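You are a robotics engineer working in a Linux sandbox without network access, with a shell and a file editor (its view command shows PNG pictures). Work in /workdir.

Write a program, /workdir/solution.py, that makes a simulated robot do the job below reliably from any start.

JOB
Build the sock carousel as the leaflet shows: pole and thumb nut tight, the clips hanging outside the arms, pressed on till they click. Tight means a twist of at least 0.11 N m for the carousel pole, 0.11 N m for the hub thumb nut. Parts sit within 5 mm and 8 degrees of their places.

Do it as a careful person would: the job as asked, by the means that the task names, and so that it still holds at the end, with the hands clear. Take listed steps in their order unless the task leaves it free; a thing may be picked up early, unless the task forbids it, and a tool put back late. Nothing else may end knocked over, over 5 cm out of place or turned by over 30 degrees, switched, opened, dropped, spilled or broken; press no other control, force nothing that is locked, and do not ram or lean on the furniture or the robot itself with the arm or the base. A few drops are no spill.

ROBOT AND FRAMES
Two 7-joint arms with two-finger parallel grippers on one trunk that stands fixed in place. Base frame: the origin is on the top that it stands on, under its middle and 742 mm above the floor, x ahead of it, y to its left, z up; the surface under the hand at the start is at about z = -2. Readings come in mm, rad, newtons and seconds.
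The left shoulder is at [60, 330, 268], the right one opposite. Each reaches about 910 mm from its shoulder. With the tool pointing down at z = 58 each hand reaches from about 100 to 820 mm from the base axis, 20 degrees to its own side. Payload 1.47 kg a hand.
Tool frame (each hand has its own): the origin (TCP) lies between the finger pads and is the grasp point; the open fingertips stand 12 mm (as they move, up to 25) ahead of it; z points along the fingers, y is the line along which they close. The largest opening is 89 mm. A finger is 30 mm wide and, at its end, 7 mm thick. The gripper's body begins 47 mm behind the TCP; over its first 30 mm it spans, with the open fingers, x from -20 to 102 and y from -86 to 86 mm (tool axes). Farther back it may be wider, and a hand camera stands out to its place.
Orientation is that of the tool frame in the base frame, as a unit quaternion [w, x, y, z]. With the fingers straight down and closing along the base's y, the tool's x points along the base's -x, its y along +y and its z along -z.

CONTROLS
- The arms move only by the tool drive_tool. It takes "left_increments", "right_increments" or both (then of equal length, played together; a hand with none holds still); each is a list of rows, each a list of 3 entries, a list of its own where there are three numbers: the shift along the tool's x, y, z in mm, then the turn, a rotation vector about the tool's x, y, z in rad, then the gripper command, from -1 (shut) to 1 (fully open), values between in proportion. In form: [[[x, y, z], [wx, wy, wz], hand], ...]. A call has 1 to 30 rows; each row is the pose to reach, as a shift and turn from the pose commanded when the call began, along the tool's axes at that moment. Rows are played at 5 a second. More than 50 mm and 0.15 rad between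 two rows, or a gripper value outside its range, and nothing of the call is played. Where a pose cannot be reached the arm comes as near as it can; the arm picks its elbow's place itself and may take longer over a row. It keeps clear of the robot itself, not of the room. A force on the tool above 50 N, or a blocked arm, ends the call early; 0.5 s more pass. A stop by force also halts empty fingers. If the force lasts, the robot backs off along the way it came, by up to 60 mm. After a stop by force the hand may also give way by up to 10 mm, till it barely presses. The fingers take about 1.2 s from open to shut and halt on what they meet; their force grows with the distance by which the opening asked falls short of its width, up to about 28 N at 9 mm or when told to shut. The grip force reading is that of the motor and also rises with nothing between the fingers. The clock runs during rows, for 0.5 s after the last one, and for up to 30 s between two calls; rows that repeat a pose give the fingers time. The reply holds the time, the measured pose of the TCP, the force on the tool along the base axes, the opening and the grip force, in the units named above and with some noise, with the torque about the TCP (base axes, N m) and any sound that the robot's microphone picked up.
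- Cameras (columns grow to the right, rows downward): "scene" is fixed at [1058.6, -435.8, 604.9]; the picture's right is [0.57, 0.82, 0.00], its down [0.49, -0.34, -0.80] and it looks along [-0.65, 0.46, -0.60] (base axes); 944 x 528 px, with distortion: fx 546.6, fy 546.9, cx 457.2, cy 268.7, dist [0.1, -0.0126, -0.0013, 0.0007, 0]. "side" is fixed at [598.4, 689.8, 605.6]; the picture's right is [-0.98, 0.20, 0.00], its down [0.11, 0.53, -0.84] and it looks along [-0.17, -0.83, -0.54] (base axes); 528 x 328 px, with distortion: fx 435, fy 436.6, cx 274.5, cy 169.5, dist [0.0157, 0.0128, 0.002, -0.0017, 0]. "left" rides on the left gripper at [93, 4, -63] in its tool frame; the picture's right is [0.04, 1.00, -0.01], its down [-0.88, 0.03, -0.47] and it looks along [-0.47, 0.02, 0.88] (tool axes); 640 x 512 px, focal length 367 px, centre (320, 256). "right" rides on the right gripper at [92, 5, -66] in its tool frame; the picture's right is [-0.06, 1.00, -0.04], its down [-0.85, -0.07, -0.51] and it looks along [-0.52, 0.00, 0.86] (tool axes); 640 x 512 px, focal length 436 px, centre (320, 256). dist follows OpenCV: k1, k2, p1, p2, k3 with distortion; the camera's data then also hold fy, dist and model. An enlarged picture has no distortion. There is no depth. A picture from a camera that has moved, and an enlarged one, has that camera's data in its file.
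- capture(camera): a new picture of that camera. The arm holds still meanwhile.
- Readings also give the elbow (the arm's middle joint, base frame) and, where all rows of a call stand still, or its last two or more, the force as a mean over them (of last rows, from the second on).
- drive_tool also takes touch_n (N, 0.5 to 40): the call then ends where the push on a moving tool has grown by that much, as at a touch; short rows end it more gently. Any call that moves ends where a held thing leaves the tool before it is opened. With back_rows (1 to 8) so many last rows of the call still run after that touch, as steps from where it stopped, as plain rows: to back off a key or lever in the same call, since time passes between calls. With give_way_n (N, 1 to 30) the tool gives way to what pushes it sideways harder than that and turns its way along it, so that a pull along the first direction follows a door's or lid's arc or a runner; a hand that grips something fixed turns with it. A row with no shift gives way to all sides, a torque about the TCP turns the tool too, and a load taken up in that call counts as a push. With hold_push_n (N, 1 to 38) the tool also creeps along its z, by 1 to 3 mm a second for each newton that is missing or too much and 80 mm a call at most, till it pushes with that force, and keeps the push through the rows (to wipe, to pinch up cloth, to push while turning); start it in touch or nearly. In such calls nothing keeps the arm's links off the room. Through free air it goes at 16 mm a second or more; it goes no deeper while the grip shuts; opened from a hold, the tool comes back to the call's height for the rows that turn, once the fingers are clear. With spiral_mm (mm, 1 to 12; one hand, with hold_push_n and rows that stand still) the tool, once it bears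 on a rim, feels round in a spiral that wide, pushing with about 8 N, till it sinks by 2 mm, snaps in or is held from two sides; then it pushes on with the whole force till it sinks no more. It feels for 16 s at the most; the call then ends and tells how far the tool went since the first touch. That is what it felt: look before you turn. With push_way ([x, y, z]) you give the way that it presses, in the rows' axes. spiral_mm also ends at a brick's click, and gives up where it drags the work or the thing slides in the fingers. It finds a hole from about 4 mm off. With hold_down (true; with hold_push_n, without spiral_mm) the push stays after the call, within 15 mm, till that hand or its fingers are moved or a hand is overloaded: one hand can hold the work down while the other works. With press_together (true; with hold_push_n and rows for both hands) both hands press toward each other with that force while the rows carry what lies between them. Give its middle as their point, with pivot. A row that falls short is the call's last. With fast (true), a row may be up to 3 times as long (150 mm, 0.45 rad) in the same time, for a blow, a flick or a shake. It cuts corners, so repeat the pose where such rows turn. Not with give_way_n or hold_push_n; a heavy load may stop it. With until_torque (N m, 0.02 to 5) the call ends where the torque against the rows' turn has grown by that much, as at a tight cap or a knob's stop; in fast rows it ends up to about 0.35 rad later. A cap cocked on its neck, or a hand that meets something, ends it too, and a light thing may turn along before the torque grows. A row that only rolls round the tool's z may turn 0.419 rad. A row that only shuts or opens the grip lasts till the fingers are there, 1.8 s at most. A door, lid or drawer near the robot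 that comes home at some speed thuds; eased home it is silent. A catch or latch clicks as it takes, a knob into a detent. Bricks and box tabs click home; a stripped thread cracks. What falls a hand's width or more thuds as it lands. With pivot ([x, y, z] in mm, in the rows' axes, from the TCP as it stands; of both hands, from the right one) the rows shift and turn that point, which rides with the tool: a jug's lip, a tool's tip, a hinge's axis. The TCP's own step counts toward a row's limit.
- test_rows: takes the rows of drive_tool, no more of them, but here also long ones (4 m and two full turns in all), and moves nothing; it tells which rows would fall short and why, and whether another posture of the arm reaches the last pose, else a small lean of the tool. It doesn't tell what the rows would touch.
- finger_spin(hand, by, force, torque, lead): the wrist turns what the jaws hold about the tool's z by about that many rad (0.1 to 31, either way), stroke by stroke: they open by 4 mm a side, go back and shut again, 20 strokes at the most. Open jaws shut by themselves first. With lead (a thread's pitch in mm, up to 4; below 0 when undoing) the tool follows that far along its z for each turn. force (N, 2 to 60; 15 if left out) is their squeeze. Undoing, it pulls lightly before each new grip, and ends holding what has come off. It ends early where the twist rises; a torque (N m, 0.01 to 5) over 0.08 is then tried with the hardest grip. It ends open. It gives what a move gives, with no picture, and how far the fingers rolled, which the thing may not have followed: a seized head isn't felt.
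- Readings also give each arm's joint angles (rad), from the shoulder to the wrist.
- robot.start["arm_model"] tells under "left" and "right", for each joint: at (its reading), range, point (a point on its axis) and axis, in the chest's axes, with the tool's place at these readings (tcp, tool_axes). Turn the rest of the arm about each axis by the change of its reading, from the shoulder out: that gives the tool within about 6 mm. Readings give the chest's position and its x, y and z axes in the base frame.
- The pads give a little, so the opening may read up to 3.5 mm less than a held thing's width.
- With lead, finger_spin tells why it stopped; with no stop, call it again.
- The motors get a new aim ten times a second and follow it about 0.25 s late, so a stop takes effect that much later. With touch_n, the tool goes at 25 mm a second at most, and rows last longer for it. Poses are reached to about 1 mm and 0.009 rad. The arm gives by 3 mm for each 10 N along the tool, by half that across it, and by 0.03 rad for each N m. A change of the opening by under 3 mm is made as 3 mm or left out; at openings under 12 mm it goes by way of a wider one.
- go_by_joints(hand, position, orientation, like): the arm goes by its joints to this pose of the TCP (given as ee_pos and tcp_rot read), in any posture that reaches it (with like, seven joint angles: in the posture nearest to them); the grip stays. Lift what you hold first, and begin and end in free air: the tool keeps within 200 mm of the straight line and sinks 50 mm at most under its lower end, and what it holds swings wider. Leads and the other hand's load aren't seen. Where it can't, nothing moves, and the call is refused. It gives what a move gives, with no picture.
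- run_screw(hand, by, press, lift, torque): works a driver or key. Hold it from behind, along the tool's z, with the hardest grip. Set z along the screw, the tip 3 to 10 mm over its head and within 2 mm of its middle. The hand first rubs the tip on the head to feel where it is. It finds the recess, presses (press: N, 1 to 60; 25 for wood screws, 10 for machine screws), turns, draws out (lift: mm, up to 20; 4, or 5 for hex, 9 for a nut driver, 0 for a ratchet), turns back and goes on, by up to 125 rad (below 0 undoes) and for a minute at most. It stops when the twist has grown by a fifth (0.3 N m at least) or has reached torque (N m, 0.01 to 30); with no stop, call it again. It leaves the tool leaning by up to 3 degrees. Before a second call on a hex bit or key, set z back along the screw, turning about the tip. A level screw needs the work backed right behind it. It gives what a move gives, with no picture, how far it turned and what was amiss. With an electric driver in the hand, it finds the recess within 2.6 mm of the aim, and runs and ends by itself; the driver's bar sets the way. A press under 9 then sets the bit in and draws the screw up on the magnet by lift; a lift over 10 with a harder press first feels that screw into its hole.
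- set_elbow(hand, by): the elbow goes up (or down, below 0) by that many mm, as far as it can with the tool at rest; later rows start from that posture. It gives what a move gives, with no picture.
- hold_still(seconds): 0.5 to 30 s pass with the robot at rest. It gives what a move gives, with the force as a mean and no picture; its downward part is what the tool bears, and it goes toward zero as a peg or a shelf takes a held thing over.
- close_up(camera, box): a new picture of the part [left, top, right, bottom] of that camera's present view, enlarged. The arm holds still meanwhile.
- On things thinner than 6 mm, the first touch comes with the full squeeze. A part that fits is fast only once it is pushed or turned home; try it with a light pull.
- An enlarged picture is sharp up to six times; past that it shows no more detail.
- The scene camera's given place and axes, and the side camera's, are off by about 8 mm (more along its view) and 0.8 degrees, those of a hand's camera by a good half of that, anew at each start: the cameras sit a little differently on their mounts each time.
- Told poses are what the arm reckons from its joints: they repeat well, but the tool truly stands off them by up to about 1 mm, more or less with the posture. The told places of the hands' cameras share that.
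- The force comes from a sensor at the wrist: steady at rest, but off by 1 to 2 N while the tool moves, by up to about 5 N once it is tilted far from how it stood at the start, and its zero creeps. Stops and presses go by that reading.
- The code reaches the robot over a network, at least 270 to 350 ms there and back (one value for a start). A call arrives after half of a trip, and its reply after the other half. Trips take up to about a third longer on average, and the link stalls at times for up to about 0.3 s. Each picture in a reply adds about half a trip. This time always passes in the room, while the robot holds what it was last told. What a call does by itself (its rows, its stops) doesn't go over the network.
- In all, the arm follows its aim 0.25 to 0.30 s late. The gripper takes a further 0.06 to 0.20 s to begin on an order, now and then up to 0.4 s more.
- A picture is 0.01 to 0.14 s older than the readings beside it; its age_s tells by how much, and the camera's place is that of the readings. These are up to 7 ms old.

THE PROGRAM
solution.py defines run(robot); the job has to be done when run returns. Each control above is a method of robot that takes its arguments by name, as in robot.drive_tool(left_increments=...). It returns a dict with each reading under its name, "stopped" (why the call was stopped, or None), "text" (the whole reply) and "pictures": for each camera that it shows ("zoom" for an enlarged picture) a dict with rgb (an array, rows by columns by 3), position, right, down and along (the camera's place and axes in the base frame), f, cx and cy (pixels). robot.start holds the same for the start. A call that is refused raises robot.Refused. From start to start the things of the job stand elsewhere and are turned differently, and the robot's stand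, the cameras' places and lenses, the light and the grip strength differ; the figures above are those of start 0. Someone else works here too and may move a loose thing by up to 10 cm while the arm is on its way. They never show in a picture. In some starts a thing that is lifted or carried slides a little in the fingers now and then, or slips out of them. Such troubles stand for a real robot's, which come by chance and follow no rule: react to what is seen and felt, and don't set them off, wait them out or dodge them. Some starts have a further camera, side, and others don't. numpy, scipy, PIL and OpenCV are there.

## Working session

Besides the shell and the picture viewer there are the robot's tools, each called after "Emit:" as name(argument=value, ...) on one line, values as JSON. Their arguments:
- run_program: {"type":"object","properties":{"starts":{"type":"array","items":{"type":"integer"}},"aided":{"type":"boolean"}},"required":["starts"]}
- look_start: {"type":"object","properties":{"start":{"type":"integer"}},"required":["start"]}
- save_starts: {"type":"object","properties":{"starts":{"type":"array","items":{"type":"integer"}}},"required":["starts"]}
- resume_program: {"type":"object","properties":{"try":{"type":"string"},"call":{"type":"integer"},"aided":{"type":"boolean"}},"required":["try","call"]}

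Start 0 reads:
t: 0.0
left_ee_pos: [373.4, 117.6, 343.5]
left_tcp_rot: [0.0, -0.001, 1.0, 0.0]
left_contact_force: [0.0, 0.0, 0.0]
left_torque: [0.0, 0.0, 0.0]
left_finger_gap: 88.9
left_grasp_force: 0.2
left_joint angles: [0.892, -0.349, -0.243, 2.047, -0.084, 1.435, -2.466]
left_elbow: [36.9, 378.1, 561.0]
right_ee_pos: [417.2, -201.2, 303.3]
right_tcp_rot: [0.0, 0.0, 1.0, 0.0]
right_contact_force: [0.0, 0.0, 0.0]
right_torque: [0.0, 0.0, 0.0]
right_finger_gap: 88.9
right_grasp_force: 0.0
right_joint angles: [1.143, -0.445, -0.654, 2.155, -0.271, 1.354, -2.545]
right_elbow: [52.0, -423.9, 550.1]
chest position: [-0.1, -0.1, 268.1]
chest axes: [[1.0, 0.0002, 0.0], [-0.0002, 1.0, 0.0], [0.0, 0.0, 1.0]]
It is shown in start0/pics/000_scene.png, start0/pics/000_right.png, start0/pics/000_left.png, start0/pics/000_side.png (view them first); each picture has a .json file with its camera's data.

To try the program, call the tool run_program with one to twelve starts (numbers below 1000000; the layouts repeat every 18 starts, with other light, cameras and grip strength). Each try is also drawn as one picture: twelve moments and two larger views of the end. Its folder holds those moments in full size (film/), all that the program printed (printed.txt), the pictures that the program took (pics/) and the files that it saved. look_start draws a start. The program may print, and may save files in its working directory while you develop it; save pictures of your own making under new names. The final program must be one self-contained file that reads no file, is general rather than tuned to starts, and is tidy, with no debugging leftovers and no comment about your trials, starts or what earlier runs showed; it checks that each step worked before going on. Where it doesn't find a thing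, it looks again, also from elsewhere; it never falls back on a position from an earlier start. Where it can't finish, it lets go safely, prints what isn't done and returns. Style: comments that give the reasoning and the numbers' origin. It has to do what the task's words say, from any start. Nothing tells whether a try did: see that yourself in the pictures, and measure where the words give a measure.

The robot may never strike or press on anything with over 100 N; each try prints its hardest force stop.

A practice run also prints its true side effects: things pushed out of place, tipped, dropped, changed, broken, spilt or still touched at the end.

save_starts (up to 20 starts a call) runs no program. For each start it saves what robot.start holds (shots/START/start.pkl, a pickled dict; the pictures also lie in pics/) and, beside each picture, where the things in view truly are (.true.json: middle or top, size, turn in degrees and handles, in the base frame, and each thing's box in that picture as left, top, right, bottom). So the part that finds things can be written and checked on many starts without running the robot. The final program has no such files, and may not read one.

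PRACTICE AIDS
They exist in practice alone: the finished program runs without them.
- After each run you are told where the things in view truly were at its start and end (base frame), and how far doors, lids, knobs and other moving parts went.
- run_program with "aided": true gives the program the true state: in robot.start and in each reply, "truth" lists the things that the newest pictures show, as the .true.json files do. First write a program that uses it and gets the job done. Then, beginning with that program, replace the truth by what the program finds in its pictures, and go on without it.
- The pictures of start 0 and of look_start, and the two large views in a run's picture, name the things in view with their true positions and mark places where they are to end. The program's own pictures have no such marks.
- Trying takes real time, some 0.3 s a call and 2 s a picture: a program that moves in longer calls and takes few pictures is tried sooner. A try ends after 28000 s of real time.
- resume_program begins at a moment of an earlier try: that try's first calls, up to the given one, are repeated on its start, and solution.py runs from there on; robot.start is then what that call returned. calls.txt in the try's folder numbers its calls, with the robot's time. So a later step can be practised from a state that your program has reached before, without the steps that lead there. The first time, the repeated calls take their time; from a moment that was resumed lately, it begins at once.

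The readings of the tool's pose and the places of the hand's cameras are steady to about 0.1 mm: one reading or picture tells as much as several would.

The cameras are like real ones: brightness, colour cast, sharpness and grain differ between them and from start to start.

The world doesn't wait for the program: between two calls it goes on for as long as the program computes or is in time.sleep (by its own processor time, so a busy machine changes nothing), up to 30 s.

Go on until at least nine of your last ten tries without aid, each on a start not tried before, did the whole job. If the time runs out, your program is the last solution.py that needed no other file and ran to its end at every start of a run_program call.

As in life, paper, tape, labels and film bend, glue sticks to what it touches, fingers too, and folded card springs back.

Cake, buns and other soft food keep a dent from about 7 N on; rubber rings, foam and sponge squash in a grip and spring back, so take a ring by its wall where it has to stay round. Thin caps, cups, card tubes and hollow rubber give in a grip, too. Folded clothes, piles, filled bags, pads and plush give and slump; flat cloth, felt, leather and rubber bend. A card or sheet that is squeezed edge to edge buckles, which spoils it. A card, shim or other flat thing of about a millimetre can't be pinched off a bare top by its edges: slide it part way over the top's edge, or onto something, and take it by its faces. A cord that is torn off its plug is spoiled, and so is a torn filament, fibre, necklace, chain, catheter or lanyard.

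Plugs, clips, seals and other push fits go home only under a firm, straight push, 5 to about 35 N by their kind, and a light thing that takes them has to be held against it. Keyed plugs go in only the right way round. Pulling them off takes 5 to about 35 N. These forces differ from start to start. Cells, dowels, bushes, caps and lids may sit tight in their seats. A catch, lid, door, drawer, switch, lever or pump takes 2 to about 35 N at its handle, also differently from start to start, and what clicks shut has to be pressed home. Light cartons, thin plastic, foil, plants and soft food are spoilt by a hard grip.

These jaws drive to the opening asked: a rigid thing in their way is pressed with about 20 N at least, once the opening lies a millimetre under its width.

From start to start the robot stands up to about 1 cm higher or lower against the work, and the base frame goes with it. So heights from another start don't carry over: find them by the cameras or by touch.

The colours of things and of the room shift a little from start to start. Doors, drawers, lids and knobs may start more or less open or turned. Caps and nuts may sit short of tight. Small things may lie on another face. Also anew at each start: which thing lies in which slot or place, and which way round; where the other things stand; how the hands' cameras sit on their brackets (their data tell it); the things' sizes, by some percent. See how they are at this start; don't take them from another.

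```bash
cd /workdir && ls -laR . | head -50 && cat start0/pics/*.json; nproc; free -g; python3 -V
```

```text
.:
total 16
drwxr-xr-x  4 agent agent 4096 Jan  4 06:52 .
drwxr-xr-x 22 root  root  4096 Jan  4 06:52 ..
drwxr-xr-x  2 agent agent 4096 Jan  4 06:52 pics
drwxr-xr-x  3 agent agent 4096 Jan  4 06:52 start0

./pics:
total 8
drwxr-xr-x 2 agent agent 4096 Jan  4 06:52 .
drwxr-xr-x 4 agent agent 4096 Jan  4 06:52 ..

./start0:
total 12
drwxr-xr-x 3 agent agent 4096 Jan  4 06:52 .
drwxr-xr-x 4 agent agent 4096 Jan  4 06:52 ..
drwxr-xr-x 2 agent agent 4096 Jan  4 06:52 pics

./start0/pics:
total 1940
drwxr-xr-x 2 agent agent   4096 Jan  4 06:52 .
drwxr-xr-x 3 agent agent   4096 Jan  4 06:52 ..
-rw-r--r-- 1 agent agent    195 Jan  1  1970 000_left.json
-rw-r--r-- 1 agent agent 461859 Jan  1  1970 000_left.png
-rw-r--r-- 1 agent agent    195 Jan  1  1970 000_right.json
-rw-r--r-- 1 agent agent 434239 Jan  1  1970 000_right.png
-rw-r--r-- 1 agent agent    268 Jan  1  1970 000_scene.json
-rw-r--r-- 1 agent agent 762453 Jan  1  1970 000_scene.png
-rw-r--r-- 1 agent agent    271 Jan  1  1970 000_side.json
-rw-r--r-- 1 agent agent 292362 Jan  1  1970 000_side.png
{"position": [280.0, 121.1, 406.5], "right": [-0.0403, 0.9992, 0.0082], "down": [0.8802, 0.0316, 0.4735], "along": [0.4728, 0.0264, -0.8808], "f": 367.4, "cx": 320.0, "cy": 256.0, "age_s": 0.014}{"position": [323.4, -195.7, 369.2], "right": [0.063, 0.9972, 0.0402], "down": [0.8542, -0.0747, 0.5146], "along": [0.5162, 0.0019, -0.8565], "f": 436.3, "cx": 320.0, "cy": 256.0, "age_s": 0.036}{"position": [1058.6, -435.8, 604.9], "right": [0.5723, 0.82, 0.0], "down": [0.4936, -0.3445, -0.7985], "along": [-0.6548, 0.457, -0.602], "f": 546.6, "cx": 457.2, "cy": 268.7, "fy": 546.9, "dist": [0.1, -0.0126, -0.0013, 0.0007, 0],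 "model": "radial", "age_s": 0.102}{"position": [598.4, 689.8, 605.6], "right": [-0.9806, 0.196, 0.0], "down": [0.1051, 0.5257, -0.8441], "along": [-0.1655, -0.8277, -0.5361], "f": 435.0, "cx": 274.5, "cy": 169.5, "fy": 436.6, "dist": [0.0157, 0.0128, 0.002, -0.0017, 0], "model": "radial", "age_s": 0.091}2
               total        used        free      shared  buff/cache   available
Mem:               3           0           3           0           0           3
Swap:              0           0           0
Python 3.13.15
```

View /workdir/start0/pics/000_scene.png

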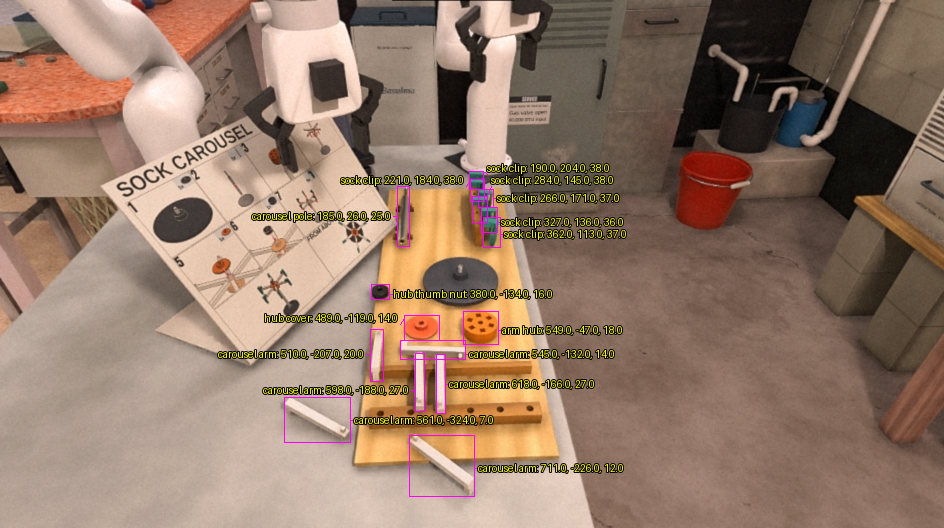

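View /workdir/start0/pics/000_right.png

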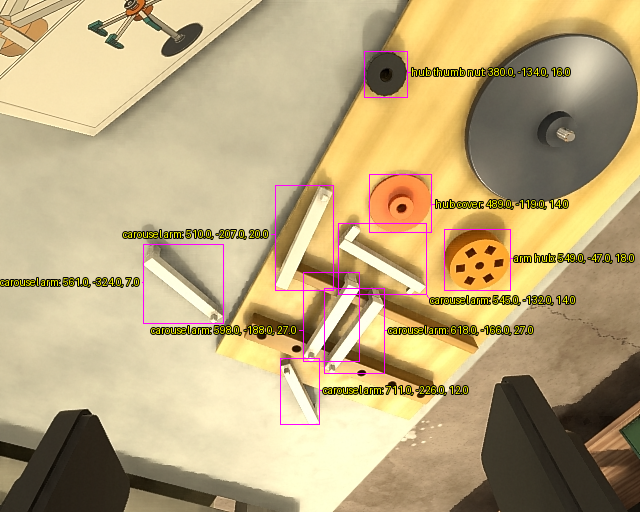

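View /workdir/start0/pics/000_left.png

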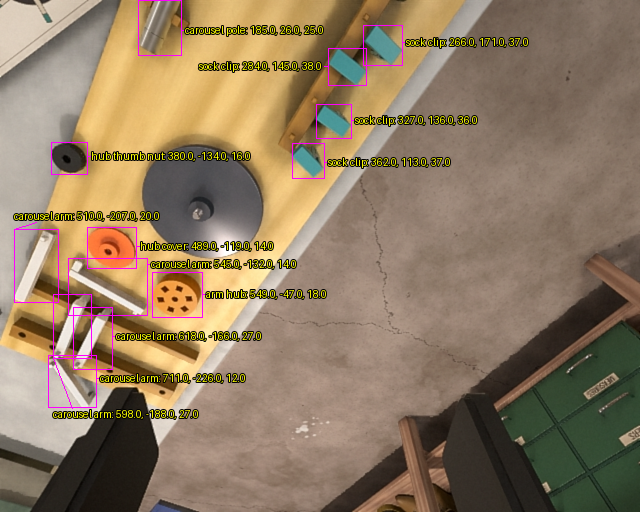

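View /workdir/start0/pics/000_side.png

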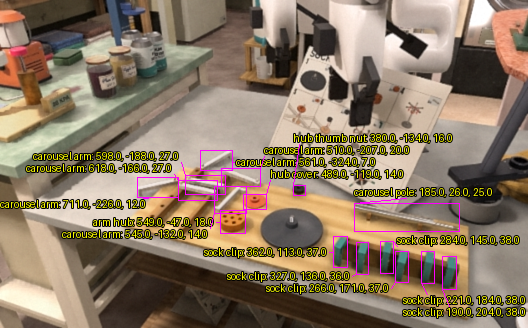

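Emit:
save_starts(starts=[0,1,2,3,4,5,6,7,8,9,10,11,12,13,14,15,16,17])

```text
shots/0: start.pkl, pics/000_scene.true.json, pics/000_right.true.json, pics/000_left.true.json, pics/000_side.true.json
shots/1: start.pkl, pics/000_scene.true.json, pics/000_right.true.json, pics/000_left.true.json, pics/000_side.true.json
shots/2: start.pkl, pics/000_scene.true.json, pics/000_right.true.json, pics/000_left.true.json, pics/000_side.true.json
shots/3: start.pkl, pics/000_scene.true.json, pics/000_right.true.json, pics/000_left.true.json, pics/000_side.true.json
shots/4: start.pkl, pics/000_scene.true.json, pics/000_right.true.json, pics/000_left.true.json, pics/000_side.true.json
shots/5: start.pkl, pics/000_scene.true.json, pics/000_right.true.json, pics/000_left.true.json, pics/000_side.true.json
shots/6: start.pkl, pics/000_scene.true.json, pics/000_right.true.json, pics/000_left.true.json, pics/000_side.true.json
shots/7: start.pkl, pics/000_scene.true.json, pics/000_right.true.json, pics/000_left.true.json, pics/000_side.true.json
shots/8: start.pkl, pics/000_scene.true.json, pics/000_right.true.json, pics/000_left.true.json, pics/000_side.true.json
shots/9: start.pkl, pics/000_scene.true.json, pics/000_right.true.json, pics/000_left.true.json, pics/000_side.true.json
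shots/10: start.pkl, pics/000_scene.true.json, pics/000_right.true.json, pics/000_left.true.json, pics/000_side.true.json
shots/11: start.pkl, pics/000_scene.true.json, pics/000_right.true.json, pics/000_left.true.json, pics/000_side.true.json
shots/12: start.pkl, pics/000_scene.true.json, pics/000_right.true.json, pics/000_left.true.json, pics/000_side.true.json
shots/13: start.pkl, pics/000_scene.true.json, pics/000_right.true.json, pics/000_left.true.json, pics/000_side.true.json
shots/14: start.pkl, pics/000_scene.true.json, pics/000_right.true.json, pics/000_left.true.json, pics/000_side.true.json
shots/15: start.pkl, pics/000_scene.true.json, pics/000_right.true.json, pics/000_left.true.json, pics/000_side.true.json
shots/16: start.pkl, pics/000_scene.true.json, pics/000_right.true.json, pics/000_left.true.json, pics/000_side.true.json
shots/17: start.pkl, pics/000_scene.true.json, pics/000_right.true.json, pics/000_left.true.json, pics/000_side.true.json
```

Emit:
look_start(start=1)

```text
t: 0.0
left_ee_pos: [456.4, -76.1, 244.2]
left_tcp_rot: [0.0, 0.001, 1.0, 0.0]
left_contact_force: [0.0, 0.0, 0.0]
left_torque: [0.0, 0.0, 0.0]
left_finger_gap: 88.8
left_grasp_force: 0.0
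left_joint angles: [0.724, 0.323, 0.087, 1.581, -0.03, 1.239, -2.327]
left_elbow: [163.9, 232.0, 529.0]
right_ee_pos: [406.1, -496.7, 292.8]
right_tcp_rot: [0.001, 0.0, 1.0, 0.001]
right_contact_force: [0.0, 0.0, 0.0]
right_torque: [0.0, 0.0, 0.0]
right_finger_gap: 88.8
right_grasp_force: 0.1
right_joint angles: [-1.075, -0.38, 0.532, 2.175, 0.199, 1.302, 2.513]
right_elbow: [51.9, -259.0, 557.2]
chest position: [-0.1, -0.2, 268.1]
chest axes: [[1.0, -0.0003, 0.0], [0.0003, 1.0, 0.0], [0.0, 0.0, 1.0]]
pictures: runs/002_start1/pics/000_scene.png, runs/002_start1/pics/000_right.png, runs/002_start1/pics/000_left.png, runs/002_start1/pics/000_side.png
```

```bash
cd /workdir && ls shots/0 shots/0/pics; cat shots/0/pics/000_scene.true.json; echo; python3 -c "
import pickle
d=pickle.load(open('shots/0/start.pkl','rb'))
for k,v in d.items():
    if k=='pictures':
        for c,p in v.items(): print(c,{a:(b if a!='rgb' else b.shape) for a,b in p.items()})
    else: print(k,':',v)
"; pip list 2>/dev/null; which gcc g++ cc
```

```text
shots/0:
pics
start.pkl

shots/0/pics:
000_left.json
000_left.png
000_left.true.json
000_right.json
000_right.png
000_right.true.json
000_scene.json
000_scene.png
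000_scene.true.json
000_side.json
000_side.png
000_side.true.json
{"time_s": 0.0, "things": [{"name": "arm hub", "centre": [549.0, -47.0, 18.0], "size": [55.0, 55.0, 20.0], "yaw": -86.0, "tilt": 0, "foot_top_z": [8.0, 28.0], "box": [463, 311, 498, 344]}, {"name": "hub cover", "centre": [489.0, -119.0, 14.0], "size": [55.0, 55.0, 12.0], "yaw": -138.0, "tilt": 0, "foot_top_z": [8.0, 20.0], "box": [404, 315, 439, 340]}, {"name": "carousel arm", "centre": [711.0, -226.0, 12.0], "size": [97.0, 12.0, 32.0], "yaw": -165.0, "tilt": 2, "foot_top_z": [-6.0, 30.0], "box": [409, 435, 474, 496]}, {"name": "carousel arm", "centre": [545.0, -132.0, 14.0], "size": [97.0, 12.0, 32.0], "yaw": 53.0, "tilt": 90, "foot_top_z": [8.0, 20.0], "box": [400, 340, 465, 359]}, {"name": "carousel arm", "centre": [561.0, -324.0, 7.0], "size": [97.0, 12.0, 32.0], "yaw": 29.0, "tilt": 9, "foot_top_z": [-17.0, 30.0], "box": [284, 397, 350, 442]}, {"name": "carousel arm", "centre": [618.0, -166.0, 27.0], "size": [97.0, 12.0, 32.0], "yaw": -32.0, "tilt": 0, "foot_top_z": [11.0, 43.0], "box": [436, 354, 445, 413]}, {"name": "carousel arm", "centre": [598.0, -188.0, 27.0], "size": [97.0, 12.0, 32.0], "yaw": -30.0, "tilt": 0, "foot_top_z": [11.0, 43.0], "box": [415, 353, 424, 411]}, {"name": "carousel arm", "centre": [510.0, -207.0, 20.0], "size": [97.0, 12.0, 32.0], "yaw": 150.0, "tilt": 13, "foot_top_z": [-6.0, 47.0], "box": [370, 329, 383, 381]}, {"name": "carousel pole", "centre": [185.0, 26.0, 25.0], "size": [18.0, 18.0, 217.0], "yaw": -122.0, "tilt": 90, "foot_top_z": [15.0, 35.0], "box": [397, 186, 409, 246]}, {"name": "hub thumb nut", "centre": [380.0, -134.0, 16.0], "size": [29.0, 29.0, 15.0], "yaw": 55.0, "tilt": 0, "foot_top_z": [8.0, 23.0], "box": [371, 284, 389, 299]}, {"name": "sock clip", "centre":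 [362.0, 113.0, 37.0], "size": [29.0, 14.0, 56.0], "yaw": 46.0, "tilt": 5, "foot_top_z": [8.0, 66.0], "box": [483, 217, 500, 247]}, {"name": "sock clip", "centre": [327.0, 136.0, 36.0], "size": [29.0, 14.0, 56.0], "yaw": 58.0, "tilt": 1, "foot_top_z": [8.0, 64.0], "box": [481, 207, 497, 232]}, {"name": "sock clip", "centre": [284.0, 145.0, 38.0], "size": [29.0, 14.0, 56.0], "yaw": 58.0, "tilt": 1, "foot_top_z": [10.0, 66.0], "box": [472, 196, 487, 222]}, {"name": "sock clip", "centre": [266.0, 171.0, 37.0], "size": [29.0, 14.0, 56.0], "yaw": 55.0, "tilt": 5, "foot_top_z": [8.0, 66.0], "box": [478, 189, 493, 207]}, {"name": "sock clip", "centre": [221.0, 184.0, 38.0], "size": [29.0, 14.0, 56.0], "yaw": 58.0, "tilt": 1, "foot_top_z": [10.0, 66.0], "box": [470, 179, 484, 201]}, {"name": "sock clip", "centre": [190.0, 204.0, 38.0], "size": [29.0, 14.0, 56.0], "yaw": 58.0, "tilt": 1, "foot_top_z": [10.0, 66.0], "box": [469, 171, 483, 189]}]}
stopped : None
text : t: 0.0
left_ee_pos: [373.4, 117.6, 343.5]
left_tcp_rot: [0.0, -0.001, 1.0, 0.0]
left_contact_force: [0.0, 0.0, 0.0]
left_torque: [0.0, 0.0, 0.0]
left_finger_gap: 88.9
left_grasp_force: 0.2
left_joint angles: [0.892, -0.349, -0.243, 2.047, -0.084, 1.435, -2.466]
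left_elbow: [36.9, 378.1, 561.0]
right_ee_pos: [417.2, -201.2, 303.3]
right_tcp_rot: [0.0, 0.0, 1.0, 0.0]
right_contact_force: [0.0, 0.0, 0.0]
right_torque: [0.0, 0.0, 0.0]
right_finger_gap: 88.9
right_grasp_force: 0.0
right_joint angles: [1.143, -0.445, -0.654, 2.155, -0.271, 1.354, -2.545]
right_elbow: [52.0, -423.9, 550.1]
chest position: [-0.1, -0.1, 268.1]
chest axes: [[1.0, 0.0002, 0.0], [-0.0002, 1.0, 0.0], [0.0, 0.0, 1.0]]
t : 0.0
left_ee_pos : [373.4, 117.6, 343.5]
left_tcp_rot : [0.0, -0.001, 1.0, 0.0]
left_contact_force : [0.0, 0.0, 0.0]
left_torque : [0.0, 0.0, 0.0]
left_finger_gap : 88.9
left_grasp_force : 0.2
left_joint angles : [0.892, -0.349, -0.243, 2.047, -0.084, 1.435, -2.466]
left_elbow : [36.9, 378.1, 561.0]
right_ee_pos : [417.2, -201.2, 303.3]
right_tcp_rot : [0.0, 0.0, 1.0, 0.0]
right_contact_force : [0.0, 0.0, 0.0]
right_torque : [0.0, 0.0, 0.0]
right_finger_gap : 88.9
right_grasp_force : 0.0
right_joint angles : [1.143, -0.445, -0.654, 2.155, -0.271, 1.354, -2.545]
right_elbow : [52.0, -423.9, 550.1]
chest position : [-0.1, -0.1, 268.1]
chest axes : [[1.0, 0.0002, 0.0], [-0.0002, 1.0, 0.0], [0.0, 0.0, 1.0]]
scene {'position': array([1058.6, -435.8,  604.9]), 'right': array([0.5723, 0.82  , 0.    ]), 'down': array([ 0.4936, -0.3445, -0.7985]), 'along': array([-0.6548,  0.457 , -0.602 ]), 'f': 546.6, 'cx': 457.2, 'cy': 268.7, 'fy': 546.9, 'dist': array([ 0.1   , -0.0126, -0.0013,  0.0007,  0.    ]), 'model': 'radial', 'age_s': 0.102, 'rgb': (528, 944, 3)}
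right {'position': array([ 323.4, -195.7,  369.2]), 'right': array([0.063 , 0.9972, 0.0402]), 'down': array([ 0.8542, -0.0747,  0.5146]), 'along': array([ 0.5162,  0.0019, -0.8565]), 'f': 436.3, 'cx': 320.0, 'cy': 256.0, 'age_s': 0.036, 'rgb': (512, 640, 3)}
left {'position': array([280. , 121.1, 406.5]), 'right': array([-0.0403,  0.9992,  0.0082]), 'down': array([0.8802, 0.0316, 0.4735]), 'along': array([ 0.4728,  0.0264, -0.8808]), 'f': 367.4, 'cx': 320.0, 'cy': 256.0, 'age_s': 0.014, 'rgb': (512, 640, 3)}
side {'position': array([598.4, 689.8, 605.6]), 'right': array([-0.9806,  0.196 ,  0.    ]), 'down': array([ 0.1051,  0.5257, -0.8441]), 'along': array([-0.1655, -0.8277, -0.5361]), 'f': 435.0, 'cx': 274.5, 'cy': 169.5, 'fy': 436.6, 'dist': array([ 0.0157,  0.0128,  0.002 , -0.0017,  0.    ]), 'model': 'radial', 'age_s': 0.091, 'rgb': (328, 528, 3)}
arm_model : {'left': {'at': [0.89256, -0.34819, -0.24278, 2.04745, -0.08325, 1.43414, -2.46563], 'range': [[-3.05433, 3.05433], [-2.02458, 2.05949], [-3.05433, 3.05433], [-0.05236, 3.15905], [-3.05433, 3.05433], [-1.65806, 3.10669], [-3.05433, 3.05433]], 'point': [[60.0, 330.0, 0.0], [60.0, 330.0, 0.0], [-2.7, 407.8, 275.5], [37.2, 378.5, 292.8], [314.3, 164.8, 322.5], [314.3, 164.8, 322.5], [373.6, 117.4, 225.4]], 'axis': [[0.0, 0.0, -1.0], [0.7786, 0.6275, 0.0], [0.2141, -0.2657, -0.94], [0.614, 0.785, -0.082], [-0.7733, 0.6191, 0.1369], [0.625, 0.7806, 0.0004], [0.0003, -0.0008, 1.0]], 'slides': [False, False, False, False, False, False, False], 'tcp': [373.5, 117.5, 75.6], 'tool_axes': [[-1.0, -0.0007, 0.0003], [-0.0007, 1.0, 0.0008], [-0.0003, 0.0008, -1.0]]}, 'right': {'at': [1.14249, -0.44436, -0.65432, 2.15548, -0.2707, 1.35472, -2.54504], 'range': [[-3.05433, 3.05433], [-2.02458, 2.05949], [-3.05433, 3.05433], [-0.05236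, 3.15905], [-3.05433, 3.05433], [-1.65806, 3.10669], [-3.05433, 3.05433]], 'point': [[60.0, -330.0, 0.0], [60.0, -330.0, 0.0], [7.7, -444.6, 264.6], [52.4, -423.6, 282.5], [354.1, -244.0, 282.1], [354.1, -244.0, 282.1], [417.0, -201.2, 185.2]], 'axis': [[0.0, 0.0, 1.0], [-0.9097, 0.4153, 0.0], [-0.1785, -0.391, 0.9029], [-0.4936, 0.8294, 0.2616], [0.8083, 0.5485, -0.214], [-0.5614, 0.8275, 0.0004], [0.0002, 0.0006, -1.0]], 'slides': [False, False, False, False, False, False, False], 'tcp': [417.0, -201.1, 35.4], 'tool_axes': [[-1.0, 0.0004, -0.0002], [0.0004, 1.0, 0.0006], [0.0002, 0.0006, -1.0]]}}which: no gcc in (/usr/local/sbin:/usr/local/bin:/usr/sbin:/usr/bin:/sbin:/bin)
which: no g++ in (/usr/local/sbin:/usr/local/bin:/usr/sbin:/usr/bin:/sbin:/bin)
which: no cc in (/usr/local/sbin:/usr/local/bin:/usr/sbin:/usr/bin:/sbin:/bin)
```

View /workdir/runs/002_start1/pics/000_scene.png

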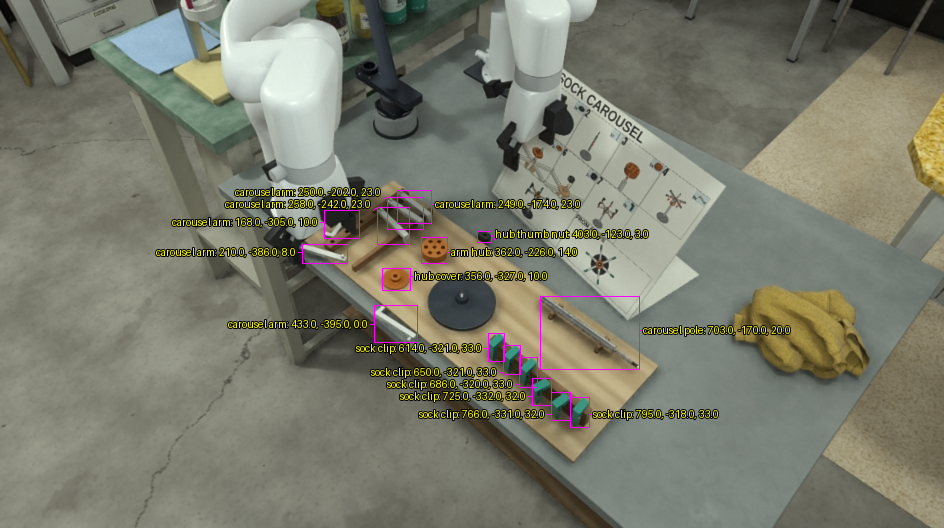

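```bash
cd /workdir && mkdir -p dev && cat > dev/montage.py <<'E'
import sys
from PIL import Image
def montage(paths, out, cols=3, w=660):
    ims=[Image.open(p).convert('RGB') for p in paths]
    ims=[i.resize((w,int(i.height*w/i.width)),Image.LANCZOS) for i in ims]
    h=max(i.height for i in ims)
    rows=(len(ims)+cols-1)//cols
    M=Image.new('RGB',(cols*w,rows*h))
    for k,i in enumerate(ims): M.paste(i,((k%cols)*w,(k//cols)*h))
    M.save(out)
if __name__=='__main__':
    montage(sys.argv[4:],sys.argv[1],int(sys.argv[2]),int(sys.argv[3]))
E
python3 dev/montage.py dev/m1.png 3 660 shots/{0,1,2,3,4,5,6,7,8}/pics/000_scene.png
python3 dev/montage.py dev/m2.png 3 660 shots/{9,10,11,12,13,14,15,16,17}/pics/000_scene.png
python3 -c "
import numpy, scipy, cv2, PIL; print(numpy.__version__, scipy.__version__, cv2.__version__, PIL.__version__)
import importlib
for m in ['torch','sklearn','matplotlib','numba','jax','skimage','mujoco','onnx']:
    try: importlib.import_module(m); print(m,'ok')
    except Exception as e: print(m,'no')
"; lscpu | head -40
```

```text
2.3.5 1.16.1 4.12.0 12.3.0
torch no
sklearn no
matplotlib no
numba no
jax no
skimage no
mujoco ok
onnx nobash: lscpu: command not found
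```

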